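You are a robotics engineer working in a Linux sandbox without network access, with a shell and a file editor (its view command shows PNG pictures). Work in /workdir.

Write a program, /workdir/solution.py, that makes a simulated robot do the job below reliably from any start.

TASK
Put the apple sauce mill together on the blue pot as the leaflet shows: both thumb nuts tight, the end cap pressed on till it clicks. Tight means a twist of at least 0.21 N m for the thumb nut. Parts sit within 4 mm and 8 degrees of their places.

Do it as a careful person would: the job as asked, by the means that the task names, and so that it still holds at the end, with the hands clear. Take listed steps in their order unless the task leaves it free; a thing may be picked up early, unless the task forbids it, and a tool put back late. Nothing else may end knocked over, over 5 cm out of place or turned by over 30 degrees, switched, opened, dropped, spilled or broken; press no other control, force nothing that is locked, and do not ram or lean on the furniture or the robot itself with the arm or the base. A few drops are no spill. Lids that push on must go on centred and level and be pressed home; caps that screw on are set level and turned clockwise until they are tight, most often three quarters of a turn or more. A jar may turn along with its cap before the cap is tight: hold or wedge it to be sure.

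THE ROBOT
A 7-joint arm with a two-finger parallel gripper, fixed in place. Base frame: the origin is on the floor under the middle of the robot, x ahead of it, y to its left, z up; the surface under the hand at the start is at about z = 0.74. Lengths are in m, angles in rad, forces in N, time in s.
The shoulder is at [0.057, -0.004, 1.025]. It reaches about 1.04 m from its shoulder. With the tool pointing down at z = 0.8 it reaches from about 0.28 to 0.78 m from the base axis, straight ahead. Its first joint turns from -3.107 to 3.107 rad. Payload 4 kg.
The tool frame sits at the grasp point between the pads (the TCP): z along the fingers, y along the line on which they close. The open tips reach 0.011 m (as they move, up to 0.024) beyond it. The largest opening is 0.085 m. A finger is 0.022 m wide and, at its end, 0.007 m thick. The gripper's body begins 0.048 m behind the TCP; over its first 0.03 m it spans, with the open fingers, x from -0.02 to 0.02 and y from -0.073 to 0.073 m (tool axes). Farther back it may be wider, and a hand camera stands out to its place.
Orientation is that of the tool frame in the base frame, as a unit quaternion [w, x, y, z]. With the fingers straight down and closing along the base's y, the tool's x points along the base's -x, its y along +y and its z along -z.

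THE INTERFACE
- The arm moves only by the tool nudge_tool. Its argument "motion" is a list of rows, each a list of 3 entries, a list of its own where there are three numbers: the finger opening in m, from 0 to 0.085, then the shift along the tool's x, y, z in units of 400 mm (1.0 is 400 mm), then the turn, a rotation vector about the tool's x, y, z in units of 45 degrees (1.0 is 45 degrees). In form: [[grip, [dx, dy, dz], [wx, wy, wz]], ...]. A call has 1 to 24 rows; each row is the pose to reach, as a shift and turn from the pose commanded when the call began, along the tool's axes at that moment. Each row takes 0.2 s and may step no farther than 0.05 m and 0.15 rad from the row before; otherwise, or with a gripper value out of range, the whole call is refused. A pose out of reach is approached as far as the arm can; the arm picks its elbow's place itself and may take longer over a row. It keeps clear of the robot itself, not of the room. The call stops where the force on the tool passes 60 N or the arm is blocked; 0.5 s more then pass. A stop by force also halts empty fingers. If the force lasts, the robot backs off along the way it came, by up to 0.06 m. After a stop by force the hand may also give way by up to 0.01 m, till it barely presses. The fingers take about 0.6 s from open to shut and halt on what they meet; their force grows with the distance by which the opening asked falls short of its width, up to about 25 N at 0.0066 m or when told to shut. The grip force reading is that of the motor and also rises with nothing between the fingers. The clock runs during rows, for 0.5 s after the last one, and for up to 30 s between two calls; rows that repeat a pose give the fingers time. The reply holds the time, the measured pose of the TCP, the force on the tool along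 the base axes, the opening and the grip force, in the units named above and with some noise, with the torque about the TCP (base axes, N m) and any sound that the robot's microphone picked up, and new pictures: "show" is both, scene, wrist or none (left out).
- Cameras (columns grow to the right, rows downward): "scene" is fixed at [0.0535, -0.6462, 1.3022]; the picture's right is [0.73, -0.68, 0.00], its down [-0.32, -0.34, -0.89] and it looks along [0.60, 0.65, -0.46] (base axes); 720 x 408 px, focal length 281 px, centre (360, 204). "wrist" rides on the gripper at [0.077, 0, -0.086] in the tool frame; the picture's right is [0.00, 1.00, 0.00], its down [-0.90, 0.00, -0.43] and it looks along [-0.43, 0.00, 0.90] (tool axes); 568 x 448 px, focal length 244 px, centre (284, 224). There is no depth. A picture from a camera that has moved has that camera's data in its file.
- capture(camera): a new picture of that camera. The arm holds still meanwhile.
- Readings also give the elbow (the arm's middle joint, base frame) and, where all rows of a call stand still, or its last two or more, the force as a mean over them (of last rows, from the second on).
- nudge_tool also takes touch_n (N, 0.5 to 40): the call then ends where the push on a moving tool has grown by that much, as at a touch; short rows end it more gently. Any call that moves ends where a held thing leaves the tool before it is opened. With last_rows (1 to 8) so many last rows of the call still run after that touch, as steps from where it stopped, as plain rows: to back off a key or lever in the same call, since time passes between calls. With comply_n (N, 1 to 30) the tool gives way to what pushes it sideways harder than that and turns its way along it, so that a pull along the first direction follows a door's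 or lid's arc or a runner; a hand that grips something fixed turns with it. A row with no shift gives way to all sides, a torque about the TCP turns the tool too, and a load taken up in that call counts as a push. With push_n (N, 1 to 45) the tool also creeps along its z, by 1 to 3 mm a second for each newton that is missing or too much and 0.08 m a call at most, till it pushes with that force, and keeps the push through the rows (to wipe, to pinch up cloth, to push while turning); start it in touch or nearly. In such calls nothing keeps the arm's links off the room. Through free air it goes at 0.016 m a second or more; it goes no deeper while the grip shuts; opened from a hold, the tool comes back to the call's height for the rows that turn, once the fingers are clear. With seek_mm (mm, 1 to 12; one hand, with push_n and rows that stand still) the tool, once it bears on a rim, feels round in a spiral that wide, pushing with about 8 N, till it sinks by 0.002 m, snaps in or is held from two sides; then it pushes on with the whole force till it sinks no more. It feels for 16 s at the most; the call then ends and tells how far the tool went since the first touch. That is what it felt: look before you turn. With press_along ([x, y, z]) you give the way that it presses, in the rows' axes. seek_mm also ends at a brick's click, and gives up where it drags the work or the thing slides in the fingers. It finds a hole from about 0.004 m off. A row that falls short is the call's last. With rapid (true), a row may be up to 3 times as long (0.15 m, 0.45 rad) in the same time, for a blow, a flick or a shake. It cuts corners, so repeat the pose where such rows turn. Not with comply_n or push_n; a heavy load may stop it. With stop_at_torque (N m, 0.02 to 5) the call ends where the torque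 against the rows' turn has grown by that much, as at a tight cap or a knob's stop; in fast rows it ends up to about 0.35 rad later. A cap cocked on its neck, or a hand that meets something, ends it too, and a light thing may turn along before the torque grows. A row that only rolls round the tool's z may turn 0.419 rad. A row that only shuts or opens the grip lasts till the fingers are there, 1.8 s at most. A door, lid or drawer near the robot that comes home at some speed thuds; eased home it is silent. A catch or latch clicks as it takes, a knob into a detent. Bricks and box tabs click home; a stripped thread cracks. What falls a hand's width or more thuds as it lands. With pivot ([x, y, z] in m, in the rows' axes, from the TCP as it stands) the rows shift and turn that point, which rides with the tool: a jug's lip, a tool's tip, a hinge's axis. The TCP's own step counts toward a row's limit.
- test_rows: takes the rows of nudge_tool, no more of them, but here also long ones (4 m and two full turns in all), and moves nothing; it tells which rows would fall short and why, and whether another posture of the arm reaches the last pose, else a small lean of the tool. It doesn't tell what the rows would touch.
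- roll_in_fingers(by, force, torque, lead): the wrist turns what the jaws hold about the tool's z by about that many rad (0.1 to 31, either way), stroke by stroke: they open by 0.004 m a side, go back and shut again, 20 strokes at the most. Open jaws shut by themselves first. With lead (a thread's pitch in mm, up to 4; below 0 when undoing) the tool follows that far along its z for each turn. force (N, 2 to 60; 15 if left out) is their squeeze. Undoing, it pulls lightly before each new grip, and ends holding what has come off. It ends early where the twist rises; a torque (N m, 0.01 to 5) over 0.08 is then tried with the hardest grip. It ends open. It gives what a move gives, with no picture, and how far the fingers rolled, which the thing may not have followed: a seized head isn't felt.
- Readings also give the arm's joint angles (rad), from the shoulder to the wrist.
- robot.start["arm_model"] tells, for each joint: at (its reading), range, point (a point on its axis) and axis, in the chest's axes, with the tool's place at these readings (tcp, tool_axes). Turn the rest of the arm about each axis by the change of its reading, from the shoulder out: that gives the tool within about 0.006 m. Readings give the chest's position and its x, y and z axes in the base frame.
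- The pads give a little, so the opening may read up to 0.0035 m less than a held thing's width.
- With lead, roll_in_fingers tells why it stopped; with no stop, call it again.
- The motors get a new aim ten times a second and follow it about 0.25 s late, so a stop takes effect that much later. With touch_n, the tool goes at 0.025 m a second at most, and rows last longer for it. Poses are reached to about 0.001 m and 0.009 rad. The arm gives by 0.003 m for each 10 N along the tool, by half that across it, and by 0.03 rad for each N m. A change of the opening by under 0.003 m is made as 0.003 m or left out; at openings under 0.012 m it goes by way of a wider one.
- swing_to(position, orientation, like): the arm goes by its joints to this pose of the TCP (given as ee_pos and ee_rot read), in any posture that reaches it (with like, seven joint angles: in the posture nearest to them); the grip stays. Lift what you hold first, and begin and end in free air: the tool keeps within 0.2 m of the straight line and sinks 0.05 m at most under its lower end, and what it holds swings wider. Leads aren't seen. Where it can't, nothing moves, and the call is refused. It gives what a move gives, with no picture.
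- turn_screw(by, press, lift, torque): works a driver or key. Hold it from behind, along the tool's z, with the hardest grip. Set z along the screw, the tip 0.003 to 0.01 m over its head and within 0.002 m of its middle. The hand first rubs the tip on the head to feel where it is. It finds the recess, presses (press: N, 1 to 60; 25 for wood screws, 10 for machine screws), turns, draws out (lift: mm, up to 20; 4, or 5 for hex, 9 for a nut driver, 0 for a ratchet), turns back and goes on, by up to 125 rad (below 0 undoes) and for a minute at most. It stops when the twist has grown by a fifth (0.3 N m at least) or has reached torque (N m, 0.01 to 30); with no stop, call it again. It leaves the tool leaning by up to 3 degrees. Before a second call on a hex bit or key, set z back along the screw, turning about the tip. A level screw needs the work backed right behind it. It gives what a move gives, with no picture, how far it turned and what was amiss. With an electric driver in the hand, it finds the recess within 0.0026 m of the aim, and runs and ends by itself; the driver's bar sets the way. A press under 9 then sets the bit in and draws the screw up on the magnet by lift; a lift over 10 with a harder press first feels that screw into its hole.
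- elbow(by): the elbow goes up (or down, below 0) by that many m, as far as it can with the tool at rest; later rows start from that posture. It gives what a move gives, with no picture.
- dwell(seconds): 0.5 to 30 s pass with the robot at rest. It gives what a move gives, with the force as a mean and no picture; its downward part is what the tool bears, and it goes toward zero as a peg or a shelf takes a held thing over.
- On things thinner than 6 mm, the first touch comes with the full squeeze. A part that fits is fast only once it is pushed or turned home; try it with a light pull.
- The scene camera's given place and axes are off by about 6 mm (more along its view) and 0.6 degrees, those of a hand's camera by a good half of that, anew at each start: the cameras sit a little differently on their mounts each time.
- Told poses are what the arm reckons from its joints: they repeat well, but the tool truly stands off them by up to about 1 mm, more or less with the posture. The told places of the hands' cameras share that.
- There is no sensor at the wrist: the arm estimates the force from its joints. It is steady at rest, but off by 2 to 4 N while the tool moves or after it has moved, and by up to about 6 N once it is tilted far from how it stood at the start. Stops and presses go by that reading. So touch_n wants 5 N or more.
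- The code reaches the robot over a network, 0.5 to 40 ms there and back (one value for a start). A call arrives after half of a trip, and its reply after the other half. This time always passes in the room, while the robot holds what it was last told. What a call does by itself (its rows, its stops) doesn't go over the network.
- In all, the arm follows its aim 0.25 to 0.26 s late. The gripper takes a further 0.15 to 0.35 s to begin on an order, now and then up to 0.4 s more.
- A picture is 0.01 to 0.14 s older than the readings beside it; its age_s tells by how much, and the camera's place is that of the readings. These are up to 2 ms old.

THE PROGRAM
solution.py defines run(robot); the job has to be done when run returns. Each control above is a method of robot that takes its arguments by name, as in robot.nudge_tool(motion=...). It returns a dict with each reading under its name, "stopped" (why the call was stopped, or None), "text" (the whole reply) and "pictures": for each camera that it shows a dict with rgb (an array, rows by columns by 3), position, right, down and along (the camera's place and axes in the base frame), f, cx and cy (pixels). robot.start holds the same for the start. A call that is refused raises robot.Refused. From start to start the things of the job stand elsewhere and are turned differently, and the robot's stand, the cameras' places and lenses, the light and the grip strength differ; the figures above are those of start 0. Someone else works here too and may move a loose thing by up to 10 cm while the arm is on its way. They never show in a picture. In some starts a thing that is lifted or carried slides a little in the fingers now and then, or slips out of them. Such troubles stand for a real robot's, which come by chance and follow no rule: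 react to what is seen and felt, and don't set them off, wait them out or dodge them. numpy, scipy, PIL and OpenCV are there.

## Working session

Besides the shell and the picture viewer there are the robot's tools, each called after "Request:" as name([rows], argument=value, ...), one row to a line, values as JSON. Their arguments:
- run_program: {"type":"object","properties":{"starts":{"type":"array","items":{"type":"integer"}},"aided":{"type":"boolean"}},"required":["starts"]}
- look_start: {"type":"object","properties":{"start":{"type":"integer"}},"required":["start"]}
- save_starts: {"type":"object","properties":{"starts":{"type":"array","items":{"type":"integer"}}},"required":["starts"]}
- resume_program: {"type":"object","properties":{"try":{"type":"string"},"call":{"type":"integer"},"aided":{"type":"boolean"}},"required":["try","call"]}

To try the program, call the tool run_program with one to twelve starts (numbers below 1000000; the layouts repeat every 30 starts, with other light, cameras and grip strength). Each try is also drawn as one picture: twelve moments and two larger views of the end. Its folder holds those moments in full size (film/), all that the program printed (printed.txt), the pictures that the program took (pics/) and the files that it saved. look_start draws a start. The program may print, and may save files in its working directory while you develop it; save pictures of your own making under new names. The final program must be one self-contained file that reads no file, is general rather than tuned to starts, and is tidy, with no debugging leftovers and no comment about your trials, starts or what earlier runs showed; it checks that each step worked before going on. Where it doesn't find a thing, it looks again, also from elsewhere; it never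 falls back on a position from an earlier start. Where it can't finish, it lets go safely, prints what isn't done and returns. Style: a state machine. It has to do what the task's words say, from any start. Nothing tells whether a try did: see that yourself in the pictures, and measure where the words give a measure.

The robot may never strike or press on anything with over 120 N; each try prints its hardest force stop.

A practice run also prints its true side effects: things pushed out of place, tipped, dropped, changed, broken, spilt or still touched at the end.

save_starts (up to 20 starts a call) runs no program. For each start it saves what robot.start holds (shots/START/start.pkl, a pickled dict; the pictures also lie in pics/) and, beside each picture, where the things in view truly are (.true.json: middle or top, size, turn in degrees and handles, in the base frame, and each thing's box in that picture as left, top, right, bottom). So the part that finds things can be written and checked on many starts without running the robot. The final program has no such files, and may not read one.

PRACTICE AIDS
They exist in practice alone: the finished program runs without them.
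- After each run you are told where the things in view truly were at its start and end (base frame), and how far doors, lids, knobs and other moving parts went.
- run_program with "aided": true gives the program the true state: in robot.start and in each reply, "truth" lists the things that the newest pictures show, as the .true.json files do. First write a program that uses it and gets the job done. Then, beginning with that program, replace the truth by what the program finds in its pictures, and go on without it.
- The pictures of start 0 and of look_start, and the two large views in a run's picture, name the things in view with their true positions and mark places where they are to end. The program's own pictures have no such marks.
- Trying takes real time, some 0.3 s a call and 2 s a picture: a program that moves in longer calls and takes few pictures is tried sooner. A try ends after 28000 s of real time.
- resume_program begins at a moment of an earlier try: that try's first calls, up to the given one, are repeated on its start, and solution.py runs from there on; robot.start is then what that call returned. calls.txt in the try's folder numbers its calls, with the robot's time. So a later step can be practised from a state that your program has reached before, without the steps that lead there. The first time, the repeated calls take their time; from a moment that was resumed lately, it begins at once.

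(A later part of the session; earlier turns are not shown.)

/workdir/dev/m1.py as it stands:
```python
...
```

```bash
cd /workdir && cat src/40_hand.py src/50_planner.py
```

```text
# ---------------------------------------------------------------- the arm

SHOULDER = np.array([0.06, 0.0, 1.0247])
UPPER, FORE, WRIST = 0.4208, 0.3143, 0.3095
LOWEST = np.array([-3.0, -2.1, -3.0, 0.33, -2.95, -1.98, -2.95])
HIGHEST = np.array([3.0, 2.1, 3.0, 2.48, 2.95, 1.98, 2.95])
FLIP = np.diag([-1.0, -1.0, 1.0, 1.0])
DOWN = np.diag([1.0, -1.0, -1.0, 1.0])


def tool_at(at, heading, tilt=0.0):
    """The tool pointing down with the camera toward heading; tilt swings the fingers that way too."""
    return pose(at) @ rot_z(heading) @ rot_y(-tilt) @ DOWN


def bearing(at):
    return float(np.arctan2(at[1] - SHOULDER[1], at[0] - SHOULDER[0]))


def radius(at):
    return float(np.hypot(at[0] - SHOULDER[0], at[1] - SHOULDER[1]))


def joints_for(T, like=None):
    """Joint angles for a pose with the elbow straight up: those nearest to like, else the least strained, or None."""
    w = T[:3, 3] - WRIST * T[:3, 2] - SHOULDER
    bend = (w @ w - UPPER ** 2 - FORE ** 2) / (2 * UPPER * FORE)
    q1, q4 = np.arctan2(w[1], w[0]), np.arccos(np.clip(bend, -1, 1))
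    q2 = np.arctan2(np.hypot(w[0], w[1]), w[2]) - np.arctan2(FORE * np.sin(q4), UPPER + FORE * np.cos(q4))
    M = (rot_z(q1) @ rot_y(q2 + q4)).T @ T @ FLIP
    options = [np.array([q1, q2, 0, q4, -np.arctan2(s * M[1, 2], s * M[0, 2]), s * np.arccos(np.clip(M[2, 2], -1, 1)),
                         -np.arctan2(s * M[2, 1], -s * M[2, 0])]) for s in (1, -1)]
    if like is not None:
        return min((like + wrap(q - like) for q in options), key=lambda q: np.abs(q - like).sum())
    return min((q for q in options if np.all(q >= LOWEST) and np.all(q <= HIGHEST)), key=strain, default=None)


def within_reach(T):
    q = joints_for(T, np.zeros(7))
    return LOWEST[3] <= q[3] <= HIGHEST[3] and abs(q[5]) <= HIGHEST[5]


def strain(q):
    return 0.2 * q[4] ** 2 + 0.1 * q[6] ** 2


def tool_for(q):
    return (pose(SHOULDER) @ rot_z(q[0]) @ rot_y(q[1]) @ shift(z=UPPER) @ rot_z(-q[2]) @ rot_y(q[3]) @ shift(z=FORE)
            @ rot_z(-q[4]) @ rot_y(q[5]) @ shift(z=WRIST) @ rot_z(-q[6]) @ FLIP)


def between(A, B, step, turn):
    """Poses along the straight way from A to B, B included."""
    w = turn_between(A, B)
    n = pieces(max(distance(A, B) / step, np.linalg.norm(w) / turn))
    return [moved(A, (B - A)[:3, 3] * t, A[:3, :3] @ w * t) for t in np.arange(1, n + 1) / n]


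class Hand:
    """The robot's controls in terms of poses in the base frame."""

    def __init__(self, robot):
        self.robot = robot
        self.mount = np.eye(4)
        self.bias = np.zeros(3)
        self.grip = 0.085
        self.snaps = 0
        self.take(robot.start)

    def take(self, reply):
        w, x, y, z = reply["ee_rot"]
        self.reading = pose(reply["ee_pos"], Rotation.from_quat([x, y, z, w]).as_rotvec())
        self.force = np.array(reply["ft_force"], float)
        self.width = reply["grip_width"]
        self.joints = np.array(reply["joint angles"], float)
        self.stopped, self.text = reply.get("stopped"), reply.get("text", "")
        self.snaps += any(line.startswith("heard") and ("snap" in line or "click" in line) for line in self.text.split("\n"))

    @property
    def tool(self):
        return moved(self.reading, self.bias)

    def look(self):
        """A picture of the hand's camera, whose told place also refines the tool's."""
        view = View(self.robot.capture(camera="wrist")["pictures"]["wrist"], self.width, self.mount)
        self.bias = (view.told @ inv(CAMERA))[:3, 3] - self.reading[:3, 3]
        return view

    def rows(self, poses, **options):
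        """One call through the poses; False where it was stopped."""
        here = self.tool
        motion = [[float(self.grip), (apply(inv(here), T[:3, 3]) / 0.4).tolist(),
                   (turn_between(here, T) / (np.pi / 4)).tolist()] for T in poses]
        self.take(self.robot.nudge_tool(motion=motion, **options))
        return not self.stopped

    def line(self, goal, step=0.04, turn=0.13, rest=1, **options):
        """Goes straight to a pose; False where it was stopped."""
        while True:
            way = between(self.tool, goal, step, turn)
            if len(way) <= 20:
                return self.rows(way + [goal] * rest, **options)
            if not self.rows(way[:18], **options):
                return False

    def set_grip(self, opening, rest=2):
        self.grip = opening
        self.rows([self.tool] * rest)

    def roll(self, torque):
        """Turns what lies between the fingers clockwise; gives how far, and whether the twist rose to torque."""
        reply = self.robot.roll_in_fingers(by=31, force=15, torque=torque, lead=1)
        self.take(reply)
        self.grip = min(self.width, 0.085)
        return reply["fingers rolled"], "rose to the torque" in self.text

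    def swing(self, goal, joints):
        """Goes to a pose by the straight way between the joint angles, in stages where that way bulges."""
        way = np.array([tool_for(q)[:3, 3] for q in np.linspace(self.joints, joints, 11)])
        bulge = np.linalg.norm(way - np.linspace(way[0], way[-1], 11), axis=1).max()
        if bulge > 0.12 or way[:, 2].min() < min(way[0, 2], way[-1, 2]) - 0.03:
            middle = (self.joints + joints) / 2
            return self.swing(tool_for(middle), middle) and self.swing(goal, joints)
        x, y, z, w = Rotation.from_matrix(goal[:3, :3]).as_quat().tolist()
        self.take(self.robot.swing_to(position=goal[:3, 3].tolist(), orientation=[w, x, y, z], like=joints.tolist()))
        return not self.stopped


# ---------------------------------------------------------------- ways to hold the parts

Handle = namedtuple("Handle", "point floor width round cost", defaults=(True, 0.0))
Hold = namedtuple("Hold", "tool width opening pitch cost")
Move = namedtuple("Move", "name hold goal purpose cost")

ALL_ROUND = np.radians(np.arange(0, 360, 15))
PITCHES = np.radians([0, 8, -8, 16, -16, 24, -24, 32, -32, 45, -45, 60, -60])
SLANTS = np.radians(np.arange(-172.5, 181, 7.5))
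HANDLES = {
    "disc": [Handle((0, 0, 13), 5, 20)],
    "rotor": [Handle((0, 0, 57), 45, 10), Handle((0, 0, 45), 33, 10, cost=0.5)],
    "sleeve": [Handle((0, 0, 17), 10, 20.8)],
    "bar": [Handle((x, 0, 6), 2, 24, False, abs(x) / 20) for x in (0, 50, -50, 85, -85)],
    "nut": [Handle((0, 0, 11), 3.5, 26.6)],
    "crank": [Handle((0, 0, 7), 2, 22, False), Handle((64, 0, 28), 16, 23.7, cost=1.0)],
    "cap": [Handle((0, 0, 8), 2, 18.6)],
}


def pinch(handle, heading, pitch, depth, cost, along=0):
    """A hold with the finger tips depth (mm) beyond a point that lies along (mm) above the handle's."""
    width = MM * handle.width
    tool = tool_at(MM * (handle.point + along * UP), heading, pitch) @ shift(z=MM * depth - tip_of(width))
    return Hold(tool, width, width + 0.016, pitch, handle.cost + cost)


def upright_pinches(handle):
    """Holds on an upright part, as deep as the handle's floor allows."""
    out = []
    for pitch in PITCHES:
        room = handle.point[2] - handle.floor - 11 * abs(np.sin(pitch))
        depth = max(room / np.cos(pitch), 2.5)
        out += [pinch(handle, heading, pitch, depth, 1.5 * pitch ** 2, depth * np.cos(pitch) - room)
                for heading in ALL_ROUND[::1 if handle.round else 12]]
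    return out


def turning_pinches(handle, up):
    """Holds on a part that lies or stands on its head, the more level the better; up is in the part's axes."""
    out = []
    headings = ALL_ROUND[::1 if up[2] > -0.9 else 2] + np.arctan2(up[1], up[0]) if handle.round else (0, np.pi)
    for heading in headings:
        for pitch in SLANTS:
            _, across, fingers = up @ tool_at((0, 0, 0), heading, pitch)[:3, :3]
            if abs(across) < 0.55 and fingers < -0.4:
                cost = 1 + fingers + 2 * abs(across)
                out += [pinch(handle, heading, pitch, depth, cost + 0.15 * (4 - depth) + 0.03 * abs(along), along)
                        for depth in (4, 1.5, -1) for along in (-3, 0, 3)]
    return out


def wall_holds(radius, height, slope, width, pitches):
    """Holds on the rim of a round wall (mm) that leans outward by slope."""
    return [Hold(rot_z(a) @ shift(MM * radius, 0, MM * height) @ rot_y(slope) @ tool_at((0, 0, 0), side, pitch)
                 @ shift(z=0.008), MM * width, 0.03, 0.0, 6 * pitch ** 2)
            for a in ALL_ROUND for side in (np.pi / 2, -np.pi / 2) for pitch in pitches]


def clear_of_part(name, holds):
    tree = cKDTree(KINDS[name].cloud)
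    out = []
    for hold in holds:
        balls = hand_balls(hold.opening)
        if (tree.query(apply(hold.tool, balls[:, :3]))[0] - balls[:, 3]).min() > 0:
            out.append(hold)
    return out


UPRIGHT_HOLDS = {name: clear_of_part(name, holds) for name, holds in {
    "pot": wall_holds(75.3, 78, 0, 4.7, (0, 0.25, -0.25, 0.5, -0.5)),
    "hopper": wall_holds(85.75, 66, 0.518, 2.5, (0, 0.25, -0.25)),
    **{name: [hold for handle in handles for hold in upright_pinches(handle)] for name, handles in HANDLES.items()},
}.items()}


def above_table(A, hold):
    """Whether the tool at A comes from above and its shut finger tips stay off the table."""
    return A[2, 2] < -0.4 and apply(A, finger_ends(hold.width))[:, 2].min() > TABLE + 0.0008


def holds_for(name, T):
    if lean_of(T) < 1 or name not in HANDLES:
        return [hold for hold in UPRIGHT_HOLDS[name] if above_table(T @ hold.tool, hold)]
    holds = [hold for handle in HANDLES[name] for hold in turning_pinches(handle, T[2, :3])]
    return clear_of_part(name, [hold for hold in holds if above_table(T @ hold.tool, hold)])


# ---------------------------------------------------------------- planning

HEADROOM = 0.125
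ROOMY = 0.018


def lifted(T, by):
    return moved(T, (0, 0, by))


def drawn_back(T, by):
    return T @ shift(z=-by)


def way_in(T):
    """How far back along the fingers the approach to a grasp begins."""
    return float(np.clip((TABLE + HEADROOM + 0.024 - T[2, 3]) / max(-T[2, 2], 0.1), 0.06, 0.2))


def effort(*poses):
    """How awkward the worst of these poses is for the arm; infinite if one is out of reach."""
    worst = 0.0
    for T in poses:
        q = joints_for(T)
        if q is None:
            return np.inf
        worst = max(worst, strain(q) + 3 * max(0.65 - q[3], 0) + 0.8 * np.exp(-(q[5] / 0.3) ** 2))
    return worst


def load_balls(name, T):
    points = apply(T, thinned(KINDS[name].cloud, 0.012))
    return np.c_[points, np.full(len(points), 0.005)]


class Room:
    """What the hand has to keep clear of: the table and parts, and, less exactly known, clutter and a fence."""

    def __init__(self, clouds, clutter, fence):
        self.parts, self.clutter = (cKDTree(np.vstack([[(0, 0, -9.0)], *c])) for c in (clouds, [clutter]))
        self.fence = fence

    def gaps(self, poses, balls):
        """At each pose, the least gap to what is known exactly, and to the rest."""
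        poses = np.asarray(poses)
        at = balls[:, :3] @ poses[:, :3, :3].transpose(0, 2, 1) + poses[:, None, :3, 3]
        height = at[..., 2] - TABLE
        hard = np.minimum(self.parts.query(at, distance_upper_bound=0.07)[0], height)
        soft = np.minimum(self.clutter.query(at, distance_upper_bound=0.07)[0],
                          np.minimum(self.fence[0] + 0.5 * height - at[..., 0], self.fence[1] - at[..., 1]))
        return (hard - balls[:, 3]).min(axis=1), (soft - balls[:, 3]).min(axis=1)

    def crowding(self, poses, balls):
        hard, soft = (gap.min() for gap in self.gaps(poses, balls))
        return np.inf if hard < 0.0008 else 0.3 * ramp(hard, 0.012, 0) + 200 * max(0.006 - soft, 0)

    def pick_cost(self, name, T, hold):
        """The cost of going in to a part at T and drawing it out again."""
        A = T @ hold.tool
        cost = hold.cost + effort(A, drawn_back(A, way_in(A)))
        if np.isfinite(cost):
            way = [drawn_back(A, s) for s in (0, 0.008, 0.02, 0.035, 0.055, 0.08, way_in(A))]
            cost += self.crowding(way, hand_balls(hold.opening))
        if np.isfinite(cost) and name != "pot":
            cloud = apply(T, KINDS[name].cloud[::3])
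            out = cloud - np.arange(0.008, 0.07, 0.006)[:, None, None] * A[:3, 2]
            if self.parts.query(out, distance_upper_bound=0.003)[0].min() < 0.0025:
                return np.inf
        return cost

    def place_cost(self, hold, goal, entry):
        """The cost of lowering a held part from entry above goal, letting go and drawing back."""
        A = goal @ hold.tool
        if not above_table(A, hold):
            return np.inf
        way = [A, lifted(A, entry + 0.012), drawn_back(A, 0.06)]
        cost = effort(*way)
        if np.isfinite(cost):
            way += [lifted(A, 0.015), lifted(A, 0.04), drawn_back(A, 0.02), drawn_back(A, 0.04)]
            cost += self.crowding(way, hand_balls(hold.opening))
        return cost

    def best_move(self, name, T, purpose, goals, entry=0.02, there=None):
        """The cheapest way to bring a part from T to one of goals(hold), which gives (pose, extra cost); or None."""
        kind = kind_of(name)
        picks = sorted(((self.pick_cost(kind, T, hold), hold) for hold in holds_for(kind, T)), key=lambda pick: pick[0])
        best, least = None, np.inf
        for cost, hold in picks:
            for goal, extra in goals(hold) if cost + 0.2 < least else ():
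                if cost + extra + 0.2 < least:
                    total = cost + extra + (there or self).place_cost(hold, goal, entry)
                    if total < least:
                        total += 0.15 * np.abs(joints_for(T @ hold.tool) - joints_for(goal @ hold.tool))[4:].sum()
                    if total < least:
                        best, least = Move(name, hold, goal, purpose, total), total
        return best

    def swings(self, a, b, balls):
        """The postures by which to swing from a to b and the least gap on the way; the wrist may turn over aside."""
        best, widest = [b], -np.inf
        for postures in [[b]] + [[np.r_[side, a[1:]], np.r_[side, b[1:]], b] for side in (0.0, -0.3)]:
            way = np.concatenate([np.linspace(p, q, 40 // len(postures)) for p, q in zip([a] + postures, postures)])
            hard, soft = self.gaps([tool_for(q) for q in way], balls)
            gap = min(hard.min(), soft.min() - min(soft[0], soft[-1], 0) + 0.012)
            if gap > widest + 0.003:
                best, widest = postures, gap
            if gap > ROOMY or np.abs(a - b)[4:].max() < 1:
                break
        return best, widest

    def route(self, start, joints, goal, balls):
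        """Two poses, over start and over goal, between which the arm can swing freely; None if there are none."""
        best, widest = None, 0.002
        for z in np.arange(min(start[2, 3], goal[2, 3]), 1.12, 0.02):
            ends = raised(start, z), raised(goal, z)
            if ends[0] is None or ends[1] is None:
                continue
            if any(np.linalg.norm((low - high)[:2, 3]) > 0.001 and self.gaps(between(low, high, 0.01, 1), balls)[0].min() < -0.002
                   for low, high in zip((start, goal), ends)):
                continue
            a = joints + joints_for(ends[0], joints) - joints_for(start, joints)
            gap = self.swings(a, posture_over(goal, ends[1], joints), balls)[1]
            if gap > ROOMY:
                return ends
            if gap > widest + 0.002:
                best, widest = ends, gap
        return best

    def stations_round(self, point, size):
        """Poses from which the camera has a clear, slanting look at a point, from as many sides as can be had."""
        options = []
        for heading in bearing(point) + ALL_ROUND[::2]:
            for tilt, cost in ((-0.35, 0), (-0.15, 0.5), (0.8, 0.8), (0.3, 1.2)):
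                T = drawn_back(tool_at(point, heading, tilt), 0.09 + size)
                eye = (T @ CAMERA)[:3, 3]
                sight = point + np.linspace(size + 0.005, 0.15, 30)[:, None] * unit(eye - point)
                if min(self.gaps([T], hand_balls(0.085))) > 0.012 and self.parts.query(sight)[0].min() > 0.004:
                    options.append((cost + effort(T), T, np.arctan2(*(eye - point)[1::-1])))
        chosen = []
        for cost, T, side in sorted(options, key=lambda option: option[0]):
            if cost < 3 and all(abs(wrap(side - other)) > 1.2 for _, other in chosen):
                chosen.append((T, side))
        return sorted((T for T, _ in chosen), key=lambda T: joints_for(T)[6])


def posture_over(goal, above, joints):
    """The joint angles at a pose above goal from which the arm comes down to its best posture there."""
    posture = joints_for(goal)
    return joints_for(above, joints if posture is None else posture)


def raised(T, z):
    """T lifted to a height, and drawn toward the shoulder as far as the arm's reach demands."""
    if z <= T[2, 3]:
        return T
    T = lifted(T, z - T[2, 3])
    inward = unit((SHOULDER - T[:3, 3]) * [1, 1, 0])
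    return next(filter(within_reach, (moved(T, inward * s) for s in np.arange(0, 0.12, 0.005))), None)


def kind_of(name):
    return name.split()[-1]


# ---------------------------------------------------------------- the mill and the table

STEPS = ("hopper", "disc", "rotor", "sleeve", "bar", "first nut", "second nut", "crank", "cap")
SEATS = {"hopper": (59, 23), "disc": (62, 10), "rotor": (67, 15), "sleeve": (94, 68), "bar": (125, 37),
         "nut": (141, 6), "crank": (139, 23), "cap": (152, 10)}
NUT_GRIP = 0.028
UPRIGHT_REACH = 0.683


class World:
    """Where things are believed to be, and the choice of what to move next."""

    def __init__(self, start):
        self.poses = {}
        self.fitted = []
        self.parked = set()
        self.clutter = np.zeros((0, 3))
        self.fence = (1.2, max(start[1, 3] + 0.1, 0.27))
        self.front = 0.4

    def pending(self):
        return [name for name in STEPS if name not in self.fitted]

    def cloud(self, name, T=None):
        return apply(self.poses[name] if T is None else T, KINDS[kind_of(name)].cloud)

    def room(self, without=(), more=()):
        clouds = [self.cloud(name) for name in self.poses if name not in without]
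        return Room(clouds + list(more), self.clutter, self.fence)

    def mark_out(self):
        """The parts stand on the table and clear of the walls, which bounds where the hand may go."""
        middles = np.array([T[:3, 3] for T in self.poses.values()])
        far = max(self.cloud(name)[:, 0].max() for name in self.poses)
        self.fence = (far + 0.03, max(middles[:, 1].max() + 0.115, self.fence[1]))
        self.front = middles[:, 0].min()

    def mill(self):
        """The pot with all that has been fitted, as one shape in the pot's frame."""
        return sum((SHAPES[kind_of(name)].placed(inv(self.poses["pot"]) @ self.poses[name]) for name in self.fitted),
                   SHAPES["pot"])

    def move_mill(self, T):
        change = T @ inv(self.poses["pot"])
        for name in ["pot", *self.fitted]:
            self.poses[name] = change @ self.poses[name]

    def seat(self, name, pot=None):
        """Where a part belongs; those on the shaft follow the disc and the rotor as they were seen to sit."""
        pot = self.poses["pot"] if pot is None else pot
        x = {"first nut": STUD, "second nut": -STUD}.get(name, 0)
        T = pot @ shift(MM * x, 0, MM * SEATS[kind_of(name)][0])
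        guide, weight = {"rotor": ("disc", 1), "sleeve": ("rotor", 1), "bar": ("rotor", 0.5), "crank": ("rotor", 1),
                         "cap": ("rotor", 1)}.get(name, (None, 0))
        if guide in self.fitted:
            T = moved(T, weight * (self.poses[guide] - pot)[:3, 3] * [1, 1, 0])
        return T

    def finished_mill(self, pot, before=None):
        steps = STEPS[:STEPS.index(before)] if before else STEPS
        return [self.cloud("pot", pot)] + [self.cloud(name, self.seat(name, pot)) for name in steps]

    def fitting(self, name, room):
        """The move that takes a part straight to its seat."""
        seat = self.seat(name)

        def goals(hold):
            if KINDS[kind_of(name)].period:
                return [(seat @ rot_z(a), 0) for a in (0, np.pi)]
            ahead = bearing(seat[:3, 3]) - yaw_of(seat @ hold.tool)
            return [(seat @ rot_z(ahead + a), 0) for a in (0, 0.5, -0.5, 1.0, -1.0, 1.57, -1.57, 2.2, -2.2)]

        return room.best_move(name, self.poses[name], "fit", goals, MM * SEATS[kind_of(name)][1])

    def free_spots(self, name, room):
        """Places within easy reach where a part has room, the roomiest first, each with a cost."""
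        x, y = np.meshgrid(np.arange(self.front, 0.72, 0.02), np.arange(-0.6, self.fence[1] - 0.12, 0.02))
        spots = np.array([p for p in np.c_[x.ravel(), y.ravel(), np.full(x.size, TABLE)] if 0.33 < radius(p) < 0.64])
        gap = np.min([tree.query(lifted_spots)[0] for tree in (room.parts, room.clutter)
                      for lifted_spots in (spots + z * UP for z in (0.01, 0.07, 0.13))], axis=0)
        gap -= np.linalg.norm(KINDS[kind_of(name)].cloud[:, :2], axis=1).max()
        cost = 3 * ramp(gap, 0.07, 0) + 2 * np.linalg.norm(spots - self.poses["pot"][:3, 3], axis=1)
        out = []
        for i in np.argsort(cost):
            if gap[i] > 0.012 and len(out) < 4 and all(np.linalg.norm(spots[i] - p) > 0.06 for p, _ in out):
                out.append((spots[i], cost[i]))
        return out

    def parking(self, name, room, keep_free=()):
        """The move that stands a part on a free spot: upright, else lying crosswise, where it is easy to right."""
        T, kind = self.poses[name], KINDS[kind_of(name)]
        there = self.room([name], [*self.finished_mill(self.poses["pot"]), *keep_free])
        spots = self.free_spots(name, there)

        def goals(hold):
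            stands = [(np.eye(4), 0)]
            if lean_of(T) > 2.3:
                halfway = np.pi / 2 if kind.period == 0 else 1.0
                stands.append((pose(turn=-hold.tool[:3, 1] * np.sign(hold.pitch) * halfway), 3))
            if lean_of(T) > 1:
                stands.append((T, 8))
            for P, extra in stands:
                P = moved(P, -apply(P, kind.middle) * [1, 1, 0] - apply(P, kind.cloud)[:, 2].min() * UP)
                A = lifted(P @ hold.tool, TABLE)
                if above_table(A, hold) and apply(A, CAMERA[:3, 3])[2] > TABLE + 0.03:
                    for spot, cost in spots:
                        for a in ALL_ROUND[::2]:
                            goal = pose(spot) @ rot_z(bearing(spot) + a - yaw_of(A)) @ P
                            outward = goal[:3, 2] @ unit((spot - SHOULDER) * [1, 1, 0])
                            yield goal, cost + extra + (3 * abs(outward + 0.25) if extra else 0)

        return room.best_move(name, T, "park", goals, there=there)

    def in_the_way(self, points, margin, but=()):
        """The loose parts that come within margin of these points."""
        tree = cKDTree(points)
        return [name for name in self.poses if name not in (*but, "pot", *self.fitted)
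                and tree.query(self.cloud(name), distance_upper_bound=margin)[0].min() < margin]

    def pot_in_reach(self, pot, slack=0.0):
        return max(radius(apply(pot, (MM * x, 0, 0))) for x in (STUD, -STUD)) < UPRIGHT_REACH + slack

    def dragging(self):
        """The pull that brings both studs under the upright hand, or the move that clears its way."""
        pot, room, alone = self.poses["pot"], self.room(["pot"]), self.room(list(self.poses))
        outline = thinned(self.cloud("pot"), 0.008)
        options = []
        for hold in UPRIGHT_HOLDS["pot"]:
            way = unit((pot @ hold.tool - pot)[:3, 3] * [1, 1, 0])
            length = next((s for s in np.arange(0.01, 0.2, 0.005) if self.pot_in_reach(moved(pot, s * way), -0.005)), None)
            if length is None:
                continue
            goal = moved(pot, length * way)
            swept = np.vstack([outline + s * way for s in np.linspace(0, length + 0.005, 12)[1:]])
            blockers = self.in_the_way(swept, 0.01)
            cost = room.pick_cost("pot", pot, hold) + alone.place_cost(hold, goal, 0) + 25 * length + 2 * len(blockers)
            cost += 0.05 * np.sum(room.clutter.query(swept, distance_upper_bound=0.006)[0] < 1)
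            options.append((Move("pot", hold, goal, "drag", cost), blockers, swept))
        for move, blockers, swept in sorted(options, key=lambda option: option[0].cost)[:6]:
            if np.isfinite(move.cost):
                move = self.parking(blockers[0], self.room(blockers[:1]), [swept]) if blockers else move
                if move:
                    return move
        return None

    def uncovering(self, name, margin):
        """The move that takes away another part which lies over this one or within margin of it."""
        above = np.vstack([self.cloud(name)[::2] + z * UP for z in np.arange(0.006, 0.1, 0.006)])
        others = self.in_the_way(above, margin, [name])
        return next(filter(None, (self.parking(other, self.room([other]), [above]) for other in others)), None)

    def next_move(self):
        """What to move next, or None if no way is found."""
        name, pot = self.pending()[0], self.poses["pot"]
        if not self.fitted:
            if not self.pot_in_reach(pot, 0.004):
                return self.dragging()
            for later in STEPS[1:]:
                if later in self.poses and later not in self.parked and lean_of(self.poses[later]) < 1:
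                    if not self.fitting(later, self.room(STEPS, self.finished_mill(pot, later))):
                        move = self.parking(later, self.room([later]))
                        if move:
                            return move
        move = self.uncovering(name, 0.004) if lean_of(self.poses[name]) < 0.1 else None
        if move:
            return move
        direct = self.fitting(name, self.room([name])) if lean_of(self.poses[name]) < 1 else None
        if direct and (direct.cost < 3 or name in self.parked or name == "hopper"):
            return direct
        return self.parking(name, self.room([name])) or direct or self.uncovering(name, 0.04)
```

```bash
cd /workdir && cat src/60_job.py; cat dev/trace.py dev/fast.py dev/m1.py dev/ed.py dev/log.sh
```

```text
# ---------------------------------------------------------------- the job

AREA = ((0.2, 1.0), (-0.7, 0.7))
SEARCH_ORDER = ("pot", "hopper", "bar", "sleeve", "cap", "first nut", "second nut", "crank", "disc", "rotor")
SURE, LIKELY, FAINT = 0.45, 0.33, 0.15
TRIAL_OFFSETS = MM * np.array([(0, 0), (0, 0), (0.9, 0), (-0.9, 0), (0, 0.9), (0, -0.9), (1.4, 1.4), (-1.4, -1.4)])
TWIST = 0.36
NUT_HOME = TABLE + 0.135


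def station(reach, side, z, turn, tilt):
    return tool_at((SHOULDER[0] + reach * np.cos(side), reach * np.sin(side), z), side + turn, tilt)


FIRST_STATIONS = [station(reach, side, 1.0, turn, tilt) for reach, side, turn, tilt in (
    (0.40, 0.42, 0, 0.05), (0.40, -0.55, 0, 0.05), (0.58, -0.5, 0, 0.35), (0.58, -0.1, 0, 0.35), (0.58, 0.3, 0, 0.35),
    (0.52, 0.32, 0.9, 0.55))]
MORE_STATIONS = [station(reach, side, 0.99, turn, tilt) for reach, side, turn, tilt in (
    (0.45, 0.6, 0.4, 0.3), (0.66, 0.55, 0, 0.4), (0.74, 0.3, 0, 0.45), (0.74, 0.0, 0, 0.45), (0.74, -0.3, 0, 0.45),
    (0.66, -0.65, 0, 0.4), (0.45, -0.7, -0.4, 0.3), (0.42, 0.0, 0, 0.2))]


class Trouble(Exception):
    """A step did not go as planned."""


class Job:
    """The state machine. Each state is a method that returns the next state, or None at the end."""

    def __init__(self, robot):
        self.robot = robot
        self.hand = Hand(robot)
        self.world = World(self.hand.tool)
        self.calibrated = False
        self.doubtful = []
        self.move = None
        self.origin = None
        self.taken = self.held = None
        self.loose_nuts = []
        self.cap_loose = False
        self.snaps = 0
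        self.tries = Counter()

    def run(self):
        state = self.survey
        while state:
            try:
                state = state()
            except (Trouble, self.robot.Refused) as trouble:
                print(f"{state.__name__}: {trouble}")
                state = self.recover if state != self.give_up else None

    def count(self, what, limit):
        """Counts one more try at something; False once there have been too many."""
        self.tries[what] += 1
        return self.tries[what] <= limit

    # ------------------------------------------------------------ moving

    def go(self, goal, **options):
        """Goes straight to a pose; a second call makes up for what a load that has gone leaves over."""
        for _ in range(2):
            if not self.hand.line(goal, **options):
                raise Trouble(self.hand.stopped)
            if distance(self.hand.tool, goal) < 0.005:
                return

    def cross(self, goal):
        """Goes over the top of whatever stands between, to a pose above goal."""
        hand, holding = self.hand, self.held is not None
        balls = hand_balls(max(hand.width, hand.grip))
        if holding:
            balls = np.vstack([balls, load_balls(kind_of(self.move.name), self.held)])
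        room = self.world.room([self.move.name] if holding else [])
        ends = room.route(hand.tool, hand.joints, goal, balls)
        if ends is None:
            raise Trouble("no free way")
        if distance(hand.tool, ends[0]) > 0.002 or (not holding and abs(hand.width - hand.grip) > 0.003):
            self.go(ends[0], step=0.025, rest=0)
        postures, gap = room.swings(hand.joints, posture_over(goal, ends[1], hand.joints), balls)
        if gap < 0:
            raise Trouble("no room to swing")
        for T, joints in zip([*map(tool_for, postures[:-1]), ends[1]], postures):
            if not hand.swing(T, joints):
                raise Trouble(hand.stopped)

    def travel(self, goal):
        self.cross(goal)
        self.go(goal, step=0.02, rest=2)

    def tour(self, stations):
        """Pictures from those stations that can be reached safely."""
        views, room = [], self.world.room()
        self.hand.grip = 0.085
        for T in stations:
            if joints_for(T) is not None and min(room.gaps([T], hand_balls(0.085))) > 0:
                self.travel(T)
                views.append(self.hand.look())
        return views

    # ------------------------------------------------------------ finding

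    def survey(self):
        """Looks over the table and finds all that is not yet fitted."""
        if not self.count(("survey", len(self.world.fitted)), 7):
            return self.give_up
        views = self.tour(FIRST_STATIONS)
        if not self.calibrated:
            views += self.calibrate(views)
        self.locate(views, SURE)
        if len(self.world.poses) < len(SEARCH_ORDER):
            views += self.tour(MORE_STATIONS)
            self.locate(views, LIKELY)
        if not len(self.world.clutter):
            self.world.clutter = clutter_in(views, AREA)
        return self.choose

    def calibrate(self, views):
        """Finds the camera's true place on the hand from pictures of the pot and the bar; gives the new pictures."""
        more = []
        pot, sure = search(views, KINDS["pot"], AREA)
        if sure < FAINT or self.tries["recover"]:
            more = self.tour(MORE_STATIONS)
            pot, sure = search(views + more, KINDS["pot"], AREA)
        if sure < FAINT:
            raise Trouble("the pot is not to be seen")
        self.world.poses["pot"] = pot
        self.world.mark_out()
        reach, side = min(radius(pot[:3, 3]), 0.62), bearing(pot[:3, 3])
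        more += self.tour([station(reach, side, z, turn, 0) for turn, z in ((1.9, 0.94), (0.65, 0.97), (-0.65, 0.94), (-1.9, 0.97))])
        bar, sure = search(views + more, KINDS["bar"], AREA)
        things = [(SHAPES["pot"], pot)] + [(SHAPES["bar"], bar)] * (sure > FAINT)
        self.hand.mount, share = calibrated(views + more, things)
        if share < SURE:
            self.hand.mount = np.eye(4)
            raise Trouble("the pictures do not agree")
        self.calibrated = True
        return more

    def locate(self, views, enough):
        """Confirms the known parts in these pictures, then searches for the others."""
        world = self.world
        for view in views:
            view.remount(self.hand.mount)
        if world.fitted:
            self.locate_mill(views)
        for searching in (False, True):
            for name in SEARCH_ORDER:
                kind = KINDS[kind_of(name)]
                if name in world.fitted or (name == "pot" and world.fitted) or searching == (name in world.poses):
                    continue
                if searching:
                    T, sure = search(views, kind, AREA, self.levels(name))
                else:
                    T, sure = confirmed(views, kind, world.poses.pop(name), reaches=WIDE)
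                if sure < (enough if searching else LIKELY):
                    continue
                world.poses[name] = T
                if searching and name != "pot" and (self.move or name == "hopper" or sure < SURE or lean_of(T) > 1):
                    self.doubtful.append(name)
                for view in views:
                    view.hide(kind.shape, T)
        if world.poses and self.move is None:
            world.mark_out()

    def levels(self, name):
        """The heights at which a part is sought: some may lie on top of other things."""
        on_top = name == "rotor" or (self.move and kind_of(name) in ("sleeve", "nut", "cap", "crank"))
        return (TABLE, TABLE + 0.011) if on_top else (TABLE,)

    def locate_mill(self, views):
        """Confirms the mill in these pictures, or finds it anew by its hopper."""
        world = self.world
        pot, share = self.mill_pose(views)
        if share < LIKELY:
            hopper, sure = search(views, KINDS["hopper"], AREA, (world.poses["hopper"][2, 3],))
            if sure > FAINT:
                turn = wrap(yaw_of(hopper) - yaw_of(pot), np.pi)
                found = self.mill_pose(views, moved(pot, (hopper - pot)[:3, 3] * [1, 1, 0], turn * UP))
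                pot, share = max((pot, share), found, key=certainty)
        if share < LIKELY:
            raise Trouble("the mill is not to be seen")
        world.move_mill(pot)
        for view in views:
            view.hide(world.mill(), pot)

    def examine(self):
        """Looks at a part from close by and from several sides, to tell how it lies."""
        world, name = self.world, self.doubtful.pop()
        if name not in world.poses:
            return self.choose
        kind, T = KINDS[kind_of(name)], world.poses[name]
        middle = apply(T, kind.middle)
        views = self.tour(world.room([name]).stations_round(middle, kind.size))
        if len(views) < 2:
            return self.choose
        area = [(c - 0.4 * kind.size - 0.012, c + 0.4 * kind.size + 0.012) for c in apply(T, kind.spots[0])[:2]]
        T, sure = max(confirmed(views, kind, T), search(views, kind, area, self.levels(name)), key=certainty)
        if sure < LIKELY:
            del world.poses[name]
            return self.survey
        world.poses[name] = T
        return self.choose

    def mill_pose(self, views, pot=None, **options):
        """The pot's pose from the edges of the mill as far as it is built, and the share of them that are met.

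        One picture tells little of the mill's turn, so it counts as turned only where that fits clearly better.
        """
        shape, pot = self.world.mill(), self.world.poses["pot"] if pot is None else pot

        def placed(x):
            return moved(pot, (*x[:2], 0), x[2] * UP)

        def fit(spread, reaches):
            x, share, _ = adjust(lambda x: [(v, shape, inv(v.camera) @ placed(x), options) for v in views], spread, reaches)
            return placed(x), share

        steady, free = fit((0.0008, 0.0008, 1e-5), WIDE[2:]), fit((0.004, 0.004, 0.04), (9,) + WIDE)
        return free if free[1] > steady[1] + (0.05 if len(views) == 1 else 0) else steady

    # ------------------------------------------------------------ deciding

    def choose(self):
        world = self.world
        if self.doubtful:
            return self.examine
        if self.loose_nuts:
            return self.tighten
        if self.cap_loose:
            return self.press
        if not world.pending():
            return self.finish
        if "pot" not in world.poses or world.pending()[0] not in world.poses:
            return self.survey
        self.move = world.next_move()
        if self.move is None:
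            print(f"no way to take the {world.pending()[0]}")
            return self.survey
        return self.approach if self.count(("take", self.move.name), 9) else self.give_up

    # ------------------------------------------------------------ taking

    def approach(self):
        """Goes in to the part, looking at it twice on the way."""
        hand, world, name, hold = self.hand, self.world, self.move.name, self.move.hold
        kind = KINDS[kind_of(name)]
        T = planned = world.poses[name]
        hand.grip = hold.opening
        self.travel(drawn_back(T @ hold.tool, way_in(T @ hold.tool)))
        views = []
        for back in (0.045, 0.0):
            views.append(hand.look())
            T, sure = confirmed(views if freedom(kind, T).all() else views[-1:], kind, T, reaches=WIDE)
            if sure < LIKELY * 0.8:
                del world.poses[name]
                raise Trouble(f"the {name} is not where it was")
            world.poses[name] = T
            if distance(T @ hold.tool, planned @ hold.tool) > 0.008:
                return self.choose
            if back:
                self.go(drawn_back(T @ hold.tool, back), step=0.02, rest=2)
        self.go(T @ hold.tool, step=0.005, rest=2, touch_n=10)
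        return self.grasp

    def grasp(self):
        hand, name, hold = self.hand, self.move.name, self.move.hold
        hand.set_grip(0.0)
        if not self.gripping():
            raise Trouble(f"the fingers missed the {name}")
        self.origin = self.world.poses[name]
        if self.move.purpose == "drag":
            return self.drag
        self.taken = self.held = inv(hold.tool)
        self.go(drawn_back(hand.tool, 0.04), step=0.012, rest=2)
        self.check_hold(hand.look())
        return self.carry

    def gripping(self):
        width = self.move.hold.width
        return max(width - 0.004, 0.001) < self.hand.width < width + 0.004

    def measure_hold(self, view):
        """Finds how the part sits in the fingers now; False if the picture does not tell."""
        name = self.move.name
        if not self.gripping():
            raise Trouble(f"the {name} has left the fingers")
        held, share = held_pose(view, KINDS[kind_of(name)], self.taken)
        if share < 0.3:
            return False
        self.held = held
        if distance(held, self.taken) > 0.004 or np.linalg.norm(turn_between(held, self.taken)) > 0.1:
            self.taken = held
        return True

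    def check_hold(self, view):
        if not self.measure_hold(view):
            raise Trouble(f"the {self.move.name} does not sit in the fingers as it should")

    def drag(self):
        """Pulls the pot over the table."""
        hand, world = self.hand, self.world
        by = (self.move.goal - self.origin)[:3, 3]
        start = hand.tool
        hand.line(moved(start, by), step=0.006, rest=2)
        world.poses["pot"] = moved(world.poses["pot"], (hand.tool - start)[:3, 3] * [1, 1, 0])
        self.let_go()
        world.poses["pot"], sure = confirmed([hand.look()], KINDS["pot"], world.poses["pot"], spread=0.006, reaches=(12, 8) + WIDE)
        return self.choose if sure > SURE else self.survey

    def let_go(self):
        self.held = None
        self.hand.set_grip(self.move.hold.opening)
        self.go(drawn_back(self.hand.tool, 0.055), step=0.015, rest=2)

    # ------------------------------------------------------------ placing

    def entry(self):
        return MM * SEATS[kind_of(self.move.name)][1] if self.move.purpose == "fit" else 0.012

    def tool_goal(self, above, aside=(0, 0)):
        return moved(self.move.goal, (*aside, above)) @ inv(self.held)

    def carry(self):
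        self.cross(self.tool_goal(self.entry() + 0.012))
        self.go(self.hand.tool, rest=1)
        return self.seat if self.move.purpose == "fit" else self.set_down

    def set_down(self):
        """Lowers the part onto the table till it touches, lets go and checks how it stands."""
        hand, world, name = self.hand, self.world, self.move.name
        measured = self.measure_hold(hand.look())
        self.go(self.tool_goal(0.02 if measured else 0.045), step=0.02)
        hand.line(self.tool_goal(-0.007), step=0.003, rest=2, touch_n=6)
        T = moved(self.move.goal, (hand.tool @ self.held - self.move.goal)[:3, 3] * [1, 1, 0])
        world.poses[name] = T
        world.parked.add(name)
        self.let_go()
        world.poses[name], sure = confirmed([hand.look()], KINDS[kind_of(name)], T, reaches=WIDE)
        if sure < SURE or lean_of(T) > 1:
            self.doubtful.append(name)
        return self.choose

    def line_up(self):
        """Measures the held part and the mill in one picture, and moves the goal with the mill."""
        hand, world = self.hand, self.world
        view = hand.look()
        self.check_hold(view)
        cover = apply(hand.tool @ self.held, SHAPES[kind_of(self.move.name)].triangles)
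        pot, share = self.mill_pose([view], cover=cover)
        if share < 0.25:
            raise Trouble("the mill is not where it was")
        self.move = self.move._replace(goal=pot @ inv(world.poses["pot"]) @ self.move.goal)
        world.move_mill(pot)

    def seat(self):
        """Lowers the part into its seat till it touches; where it stays high, tries again a little aside."""
        hand, entry = self.hand, self.entry()
        self.snaps = hand.snaps
        self.line_up()
        for aside in TRIAL_OFFSETS:
            self.go(self.tool_goal(entry + 0.006, aside), step=0.012, rest=2)
            self.line_up()
            self.go(self.tool_goal(entry + 0.002, aside), rest=1)
            touched = not hand.line(self.tool_goal(-0.007, aside), step=0.004, rest=2, touch_n=6)
            if not self.gripping():
                raise Trouble(f"the {self.move.name} has left the fingers")
            if touched and (hand.tool @ self.held - self.move.goal)[2, 3] < min(0.5 * entry + 0.0005, 0.0045):
                return self.release
        self.go(self.tool_goal(entry + 0.012), step=0.008)
        raise Trouble(f"the {self.move.name} does not go in")

    def release(self):
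        """Lets go of the seated part and checks that it has stayed there, from more sides if need be."""
        world, name = self.world, self.move.name
        world.poses[name] = self.move.goal
        self.let_go()
        T = self.in_seat([self.hand.look()], name)
        if T is None:
            T = self.in_seat(self.tour(self.stations_at(name)), name)
        if T is None:
            del world.poses[name]
            raise Trouble(f"the {name} is not in its seat")
        world.poses[name] = T
        world.fitted.append(name)
        print(f"the {name} is in place")
        if kind_of(name) == "nut":
            self.loose_nuts.append(name)
        self.cap_loose = name == "cap"
        return self.choose

    def stations_at(self, name):
        kind = KINDS[kind_of(name)]
        return self.world.room([name]).stations_round(apply(self.world.poses[name], kind.middle), kind.size)

    def in_seat(self, views, name):
        """The pose of a part on the mill as the pictures show it; None if it is not seen where it belongs."""
        world, kind = self.world, KINDS[kind_of(name)]
        seat = world.poses[name]
        cover = np.vstack([apply(world.poses[other], SHAPES[kind_of(other)].triangles)
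                           for other in ["pot", *world.fitted] if other != name])
        T, share = fitted(views, kind, seat, 0.0015, (1, 1, 0, 0, 0, kind.period > 0), WIDE, cover=cover) if views else (seat, 0)
        return T if share > 0.3 and distance(T, seat) < 0.004 else None

    # ------------------------------------------------------------ making fast

    def upright_over(self, name, height, opening):
        """Brings the upright hand over a fitted part; gives the tool's pose with the TCP height above its foot."""
        world = self.world
        at = world.poses[name][:3, 3] + height * UP
        room = world.room([name])
        options = [tool_at(at, bearing(at) + a) for a in (0, 0.4, -0.4, 0.8, -0.8, 1.2, -1.2)]
        A = min(options, key=lambda T: effort(T) + room.crowding([T], hand_balls(opening)))
        self.hand.grip = opening
        self.travel(lifted(A, 0.03))
        pot, share = self.mill_pose([self.hand.look()])
        if share < 0.25:
            raise Trouble("the mill is not where it was")
        A = pot @ inv(world.poses["pot"]) @ A
        world.move_mill(pot)
        return A

    def tighten(self):
        """Runs a nut down its stud, and twists till a fresh grip turns it no farther."""
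        hand, world, name = self.hand, self.world, self.loose_nuts[0]
        if not self.count(("tighten", name), 4):
            return self.give_up
        self.go(self.upright_over(name, NUT_GRIP, 0.04), step=0.005, rest=2, touch_n=10)
        tight = False
        for _ in range(7):
            rolled, resisted = hand.roll(TWIST)
            world.poses[name] = lifted(world.poses[name], -min(MM * rolled / (2 * np.pi), world.poses[name][2, 3] - NUT_HOME))
            tight = resisted and rolled < 0.3
            if tight or (hand.stopped and not resisted):
                break
        hand.set_grip(0.04)
        self.go(lifted(hand.tool, 0.04), step=0.015, rest=2)
        if not tight:
            raise Trouble(f"the {name} has not come tight")
        print(f"the {name} is tight")
        self.loose_nuts.pop(0)
        return self.choose

    def press(self):
        """Presses the cap with the shut finger tips till it clicks: first by force, then deeper by position."""
        hand = self.hand
        if not self.count("press", 3):
            return self.give_up
        A = self.upright_over("cap", 0.016 + tip_of(0), 0.0)
        self.go(lifted(A, 0.008), step=0.01)
        if not hand.line(lifted(A, -0.006), step=0.003, rest=0, touch_n=6):
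            touch = hand.tool
            if hand.snaps == self.snaps:
                hand.rows([touch] * 15, push_n=45)
            if hand.snaps == self.snaps:
                self.go(lifted(touch, 0.004))
                hand.line(lifted(touch, -0.018), step=0.001, rest=3)
        self.go(lifted(A, 0.04), step=0.015, rest=2)
        if hand.snaps == self.snaps:
            raise Trouble("the cap has not clicked")
        self.cap_loose = False
        return self.choose

    # ------------------------------------------------------------ ending

    def recover(self):
        """Gets the hand free and empty after trouble, and looks again."""
        hand, world = self.hand, self.world
        if not self.count("recover", 30):
            return self.give_up
        if self.held is not None and self.gripping():
            if not self.count(("put back", self.move.name), 5):
                return self.give_up
            self.move = self.move._replace(goal=self.origin, purpose="park")
            return self.carry
        if self.held is not None:
            world.poses.pop(self.move.name, None)
            world.parked.discard(self.move.name)
        self.withdraw()
        return self.survey

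    def withdraw(self):
        """Opens the fingers and draws them back, if they are down among things."""
        hand = self.hand
        self.held = None
        if hand.tool[2, 3] < TABLE + 0.22:
            hand.set_grip(max(hand.grip, min(hand.width + 0.016, 0.085)))
            hand.line(drawn_back(hand.tool, 0.05), step=0.01)

    def finish(self):
        """Takes the hand clear and looks the mill over."""
        views = self.tour(self.stations_at("bar"))
        self.travel(FIRST_STATIONS[3])
        unseen = [name for name in STEPS[4:] if self.in_seat(views, name) is None]
        if unseen:
            print("not seen in place at the end: " + ", ".join(unseen))
        else:
            print("the mill is together, both nuts are tight and the cap has clicked")

    def give_up(self):
        """Tells what is not done, sets down what is held and takes the hand clear."""
        hand = self.hand
        undone = [f"fit the {name}" for name in self.world.pending()] + [f"tighten the {name}" for name in self.loose_nuts]
        print("not done: " + (", ".join(undone + ["press the cap on"] * self.cap_loose) or "a last look at the mill"))
        if self.held is not None and self.gripping():
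            hand.line(lifted(hand.tool, TABLE - hand.tool[2, 3]), step=0.005, touch_n=8)
        self.withdraw()


def run(robot):
    Job(robot).run()


# ================= dev tracing
import time, pickle, sys, os
np.set_printoptions(precision=1,suppress=True,linewidth=200)
_NAMES={'mill pot':'pot','mill hopper':'hopper','sieve disc':'disc','mill rotor':'rotor','spacer sleeve':'sleeve','bridge bar':'bar','mill crank':'crank','thumb nut':'nut','end cap':'cap'}
_T={'clock':0,'n':0,'job':None,'pic':0,'truth':None}
import builtins
_log=open('log.txt','w',buffering=1)
def _p(*a): builtins.print('[%4.0f #%d]'%(_T['clock'],_T['n']),*a,file=_log)
def print(*a):
    _p('>>>',*a)
    if not str(a[0]).endswith(('in place','is tight')): builtins.print(str(a[0])[:110])
_take=Hand.take
def take(self,r):
    _take(self,r);_T['clock']=r.get('clock',0);_T['n']+=1
    extra=[l for l in self.text.split('\n') if l and not l.startswith(('clock','ee_','ft_','wrist_t','grip_w','grasp_f','joint','elbow','chest'))]
    if extra: _p('  TXT',' / '.join(extra)[:420],'| z%.1f F'%(self.tool[2,3]*1e3),self.force,'w%.1f'%(self.width*1e3))
Hand.take=take
_look=Hand.look
def look(self):
    o=self.robot.capture(camera='wrist');pc=o['pictures']['wrist'];_T['n']+=1
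    view=View(pc,self.width,self.mount);self.bias=(view.told@inv(CAMERA))[:3,3]-self.reading[:3,3]
    j=_T['job'];_T['pic']+=1;_T['truth']=o.get('truth');view.id=_T['pic']
    pc=dict(pc);pc['rgb']=cv2.imencode('.png',pc['rgb'])[1]
    pickle.dump(dict(pc=pc,tool=self.tool,width=self.width,mount=self.mount,truth=o.get('truth'),poses=dict(j.world.poses),fitted=list(j.world.fitted),held=j.held,move=j.move and (j.move.name,tuple(j.move.hold),j.move.goal,j.move.purpose),state=_T.get('state')),open('v%03d.pkl'%_T['pic'],'wb'))
    return view
Hand.look=look
def _wrap(name):
    f=getattr(Job,name)
    def g(self,*a,**k):
        _T['job']=self;_T['state']=name;t=time.process_time()
        if name not in('choose','grasp','carry','release','seat'): _p(name.upper(),self.move.name if self.move and name in('approach',) else '')
        r=f(self,*a,**k)
        if name=='choose' and r==self.approach:
            m=self.move;_p('MOVE',m.purpose,m.name,'pitch %.0f cost %.1f'%(np.degrees(m.hold.pitch),m.cost),'lean %.0f>%.0f'%(np.degrees(lean_of(self.world.poses[m.name])),np.degrees(lean_of(m.goal))),'from',self.world.poses[m.name][:3,3]*1e3,'to',m.goal[:3,3]*1e3)
        if name=='survey':
            _p('  found',{k:(v[:3,3]*1e3).round().astype(int).tolist()+([round(np.degrees(lean_of(v)))] if lean_of(v)>.05 else []) for k,v in self.world.poses.items() if k not in self.world.fitted},'cpu %.0f'%(time.process_time()-t))
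            pickle.dump(dict(self.world.__dict__,mount=self.hand.mount),open('world%03d.pk'%_T['pic'],'wb'))
        return r
    g.__name__=name;setattr(Job,name,g)
for _n in 'survey examine choose approach grasp drag carry set_down seat release tighten press recover finish give_up'.split(): _wrap(_n)
def _d(A,B): return np.r_[(B-A)[:3,3]*1e3,np.degrees(A[:3,:3]@turn_between(A,B))]
_fitted=fitted
_depth=[0]
def fitted(views,kind,T,*a,**k):
    r=_fitted(views,kind,T,*a,**k)
    if not _depth[0] and kind.name!='ears': _p('  fit',kind.name,'v',views[-1].id,_d(T,r[0]),'share %.2f'%r[1])
    return r
_confirmed=confirmed
def confirmed(views,kind,T,**k):
    _depth[0]+=1;r=_confirmed(views,kind,T,**k);_depth[0]-=1
    if not _depth[0]: _p('  conf',kind.name,'v',views[-1].id,_d(T,r[0]),'sure %.2f'%r[1])
    return r
_search=search
def search(views,kind,*a,**k):
    _depth[0]+=1;r=_search(views,kind,*a,**k);_depth[0]-=1
    _p('  search',kind.name,'%.2f'%r[1],None if r[0] is None else r[0][:3,3]*1e3,'' if r[0] is None else 'lean %.0f yaw %.0f'%(np.degrees(lean_of(r[0])),np.degrees(yaw_of(r[0]))))
    return r
_held=held_pose
def held_pose(view,kind,taken):
    r=_held(view,kind,taken);c=shift(z=-.016)@r[0]@_T['job'].move.hold.tool@shift(z=.016)
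    _p('  held v',view.id,_d(np.eye(4),c),'share %.2f w%.1f'%(r[1],view.opening*1e3));return r
_cal=calibrated
def calibrated(v,t):
    r=_cal(v,t);_p('  mount',np.r_[r[0][:3,3],turn_between(np.eye(4),r[0])]*1e3,'%.2f'%r[1]);return r
_mp=Job.mill_pose
def mill_pose(self,views,*a,**k):
    r=_mp(self,views,*a,**k);_p('  mill v',views[-1].id,_d(self.world.poses['pot'],r[0])[[0,1,5]],'share %.2f'%r[1]);return r
Job.mill_pose=mill_pose
_line=Hand.line
def line(self,goal,**k):
    r=_line(self,goal,**k);j=_T['job']
    if k.get('touch_n') and j and j.held is not None: _p('  lowered',(self.tool@j.held-j.move.goal)[:3,3]*1e3,'stop' if self.stopped else 'free')
    elif not self.stopped and distance(self.tool,goal)>.002 and k.get('rest',1): _p('  short by',(goal-self.tool)[:3,3]*1e3)
    return r
Hand.line=line
_swing=Hand.swing
def swing(self,goal,q):
    q0=self.joints.copy()
    try: r=_swing(self,goal,q)
    except Exception as e:
        _p('  swing refused',q0,q);raise
    if r and np.abs(self.joints-q).max()>.3: _p('  swing ended at',self.joints,'not',q)
    return r
Hand.swing=swing

def _tighten(self):
    self.loose_nuts.pop(0);return self.choose
Job.tighten=_tighten
import resource,glob,pickle,time,sys
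exec(''.join(open(f).read() for f in sorted(glob.glob('/workdir/src/*.py'))))
print('base',rss())
vs=[];M=pickle.load(open('dev/Mall.pkl','rb'))[int(sys.argv[1].split('start')[1])]
M=pickle.load(open(f'runs/{sys.argv[1]}/v011.pkl','rb'))['mount']
for i in range(1,11):
    d=pickle.load(open(f'runs/{sys.argv[1]}/v{i:03d}.pkl','rb'));pc=dict(d['pc']);pc['rgb']=cv2.imdecode(pc['rgb'],1);vs.append(View(pc,d['width'],M))
print('views',rss())
for n in SEARCH_ORDER:
    k=KINDS[kind_of(n)];t=time.time();T,s=search(vs,k,AREA,(TABLE,TABLE+.011) if n=='rotor' else (TABLE,))
    for v in vs: v.hide(k.shape,T)
    print(n,'%.2f lean %.0f %.1fs'%(s,np.degrees(lean_of(T)),time.time()-t),rss())
t=time.time();c=clutter_in(vs,AREA);print('clutter',len(c),time.time()-t,rss())
def sub(f,a,b,n=1):
    f='/workdir/src/'+f if '/' not in f else f
    s=open(f).read();assert s.count(a)>=1,(f,a[:60]);open(f,'w').write(s.replace(a,b) if n==0 else s.replace(a,b,n))
def cut(f,a,b,new):
    f='/workdir/src/'+f if '/' not in f else f
    s=open(f).read();i=s.index(a);j=s.index(b,i+1) if b else len(s);open(f,'w').write(s[:i]+new+s[j:])
#!/bin/bash
# log.sh RUN_start  : compact log
grep -v "TXT mean force: [^/]*$" /workdir/runs/$1/log.txt | sed -E 's/the force on the tool changed by as much as was asked; the commanded pose now lies on the row.s line, as far along as the tool got/TOUCH/; s/mean force: [^/]*\/ //; s/ +/ /g; s/\[ /[/g' | cut -c1-${2:-200}
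```

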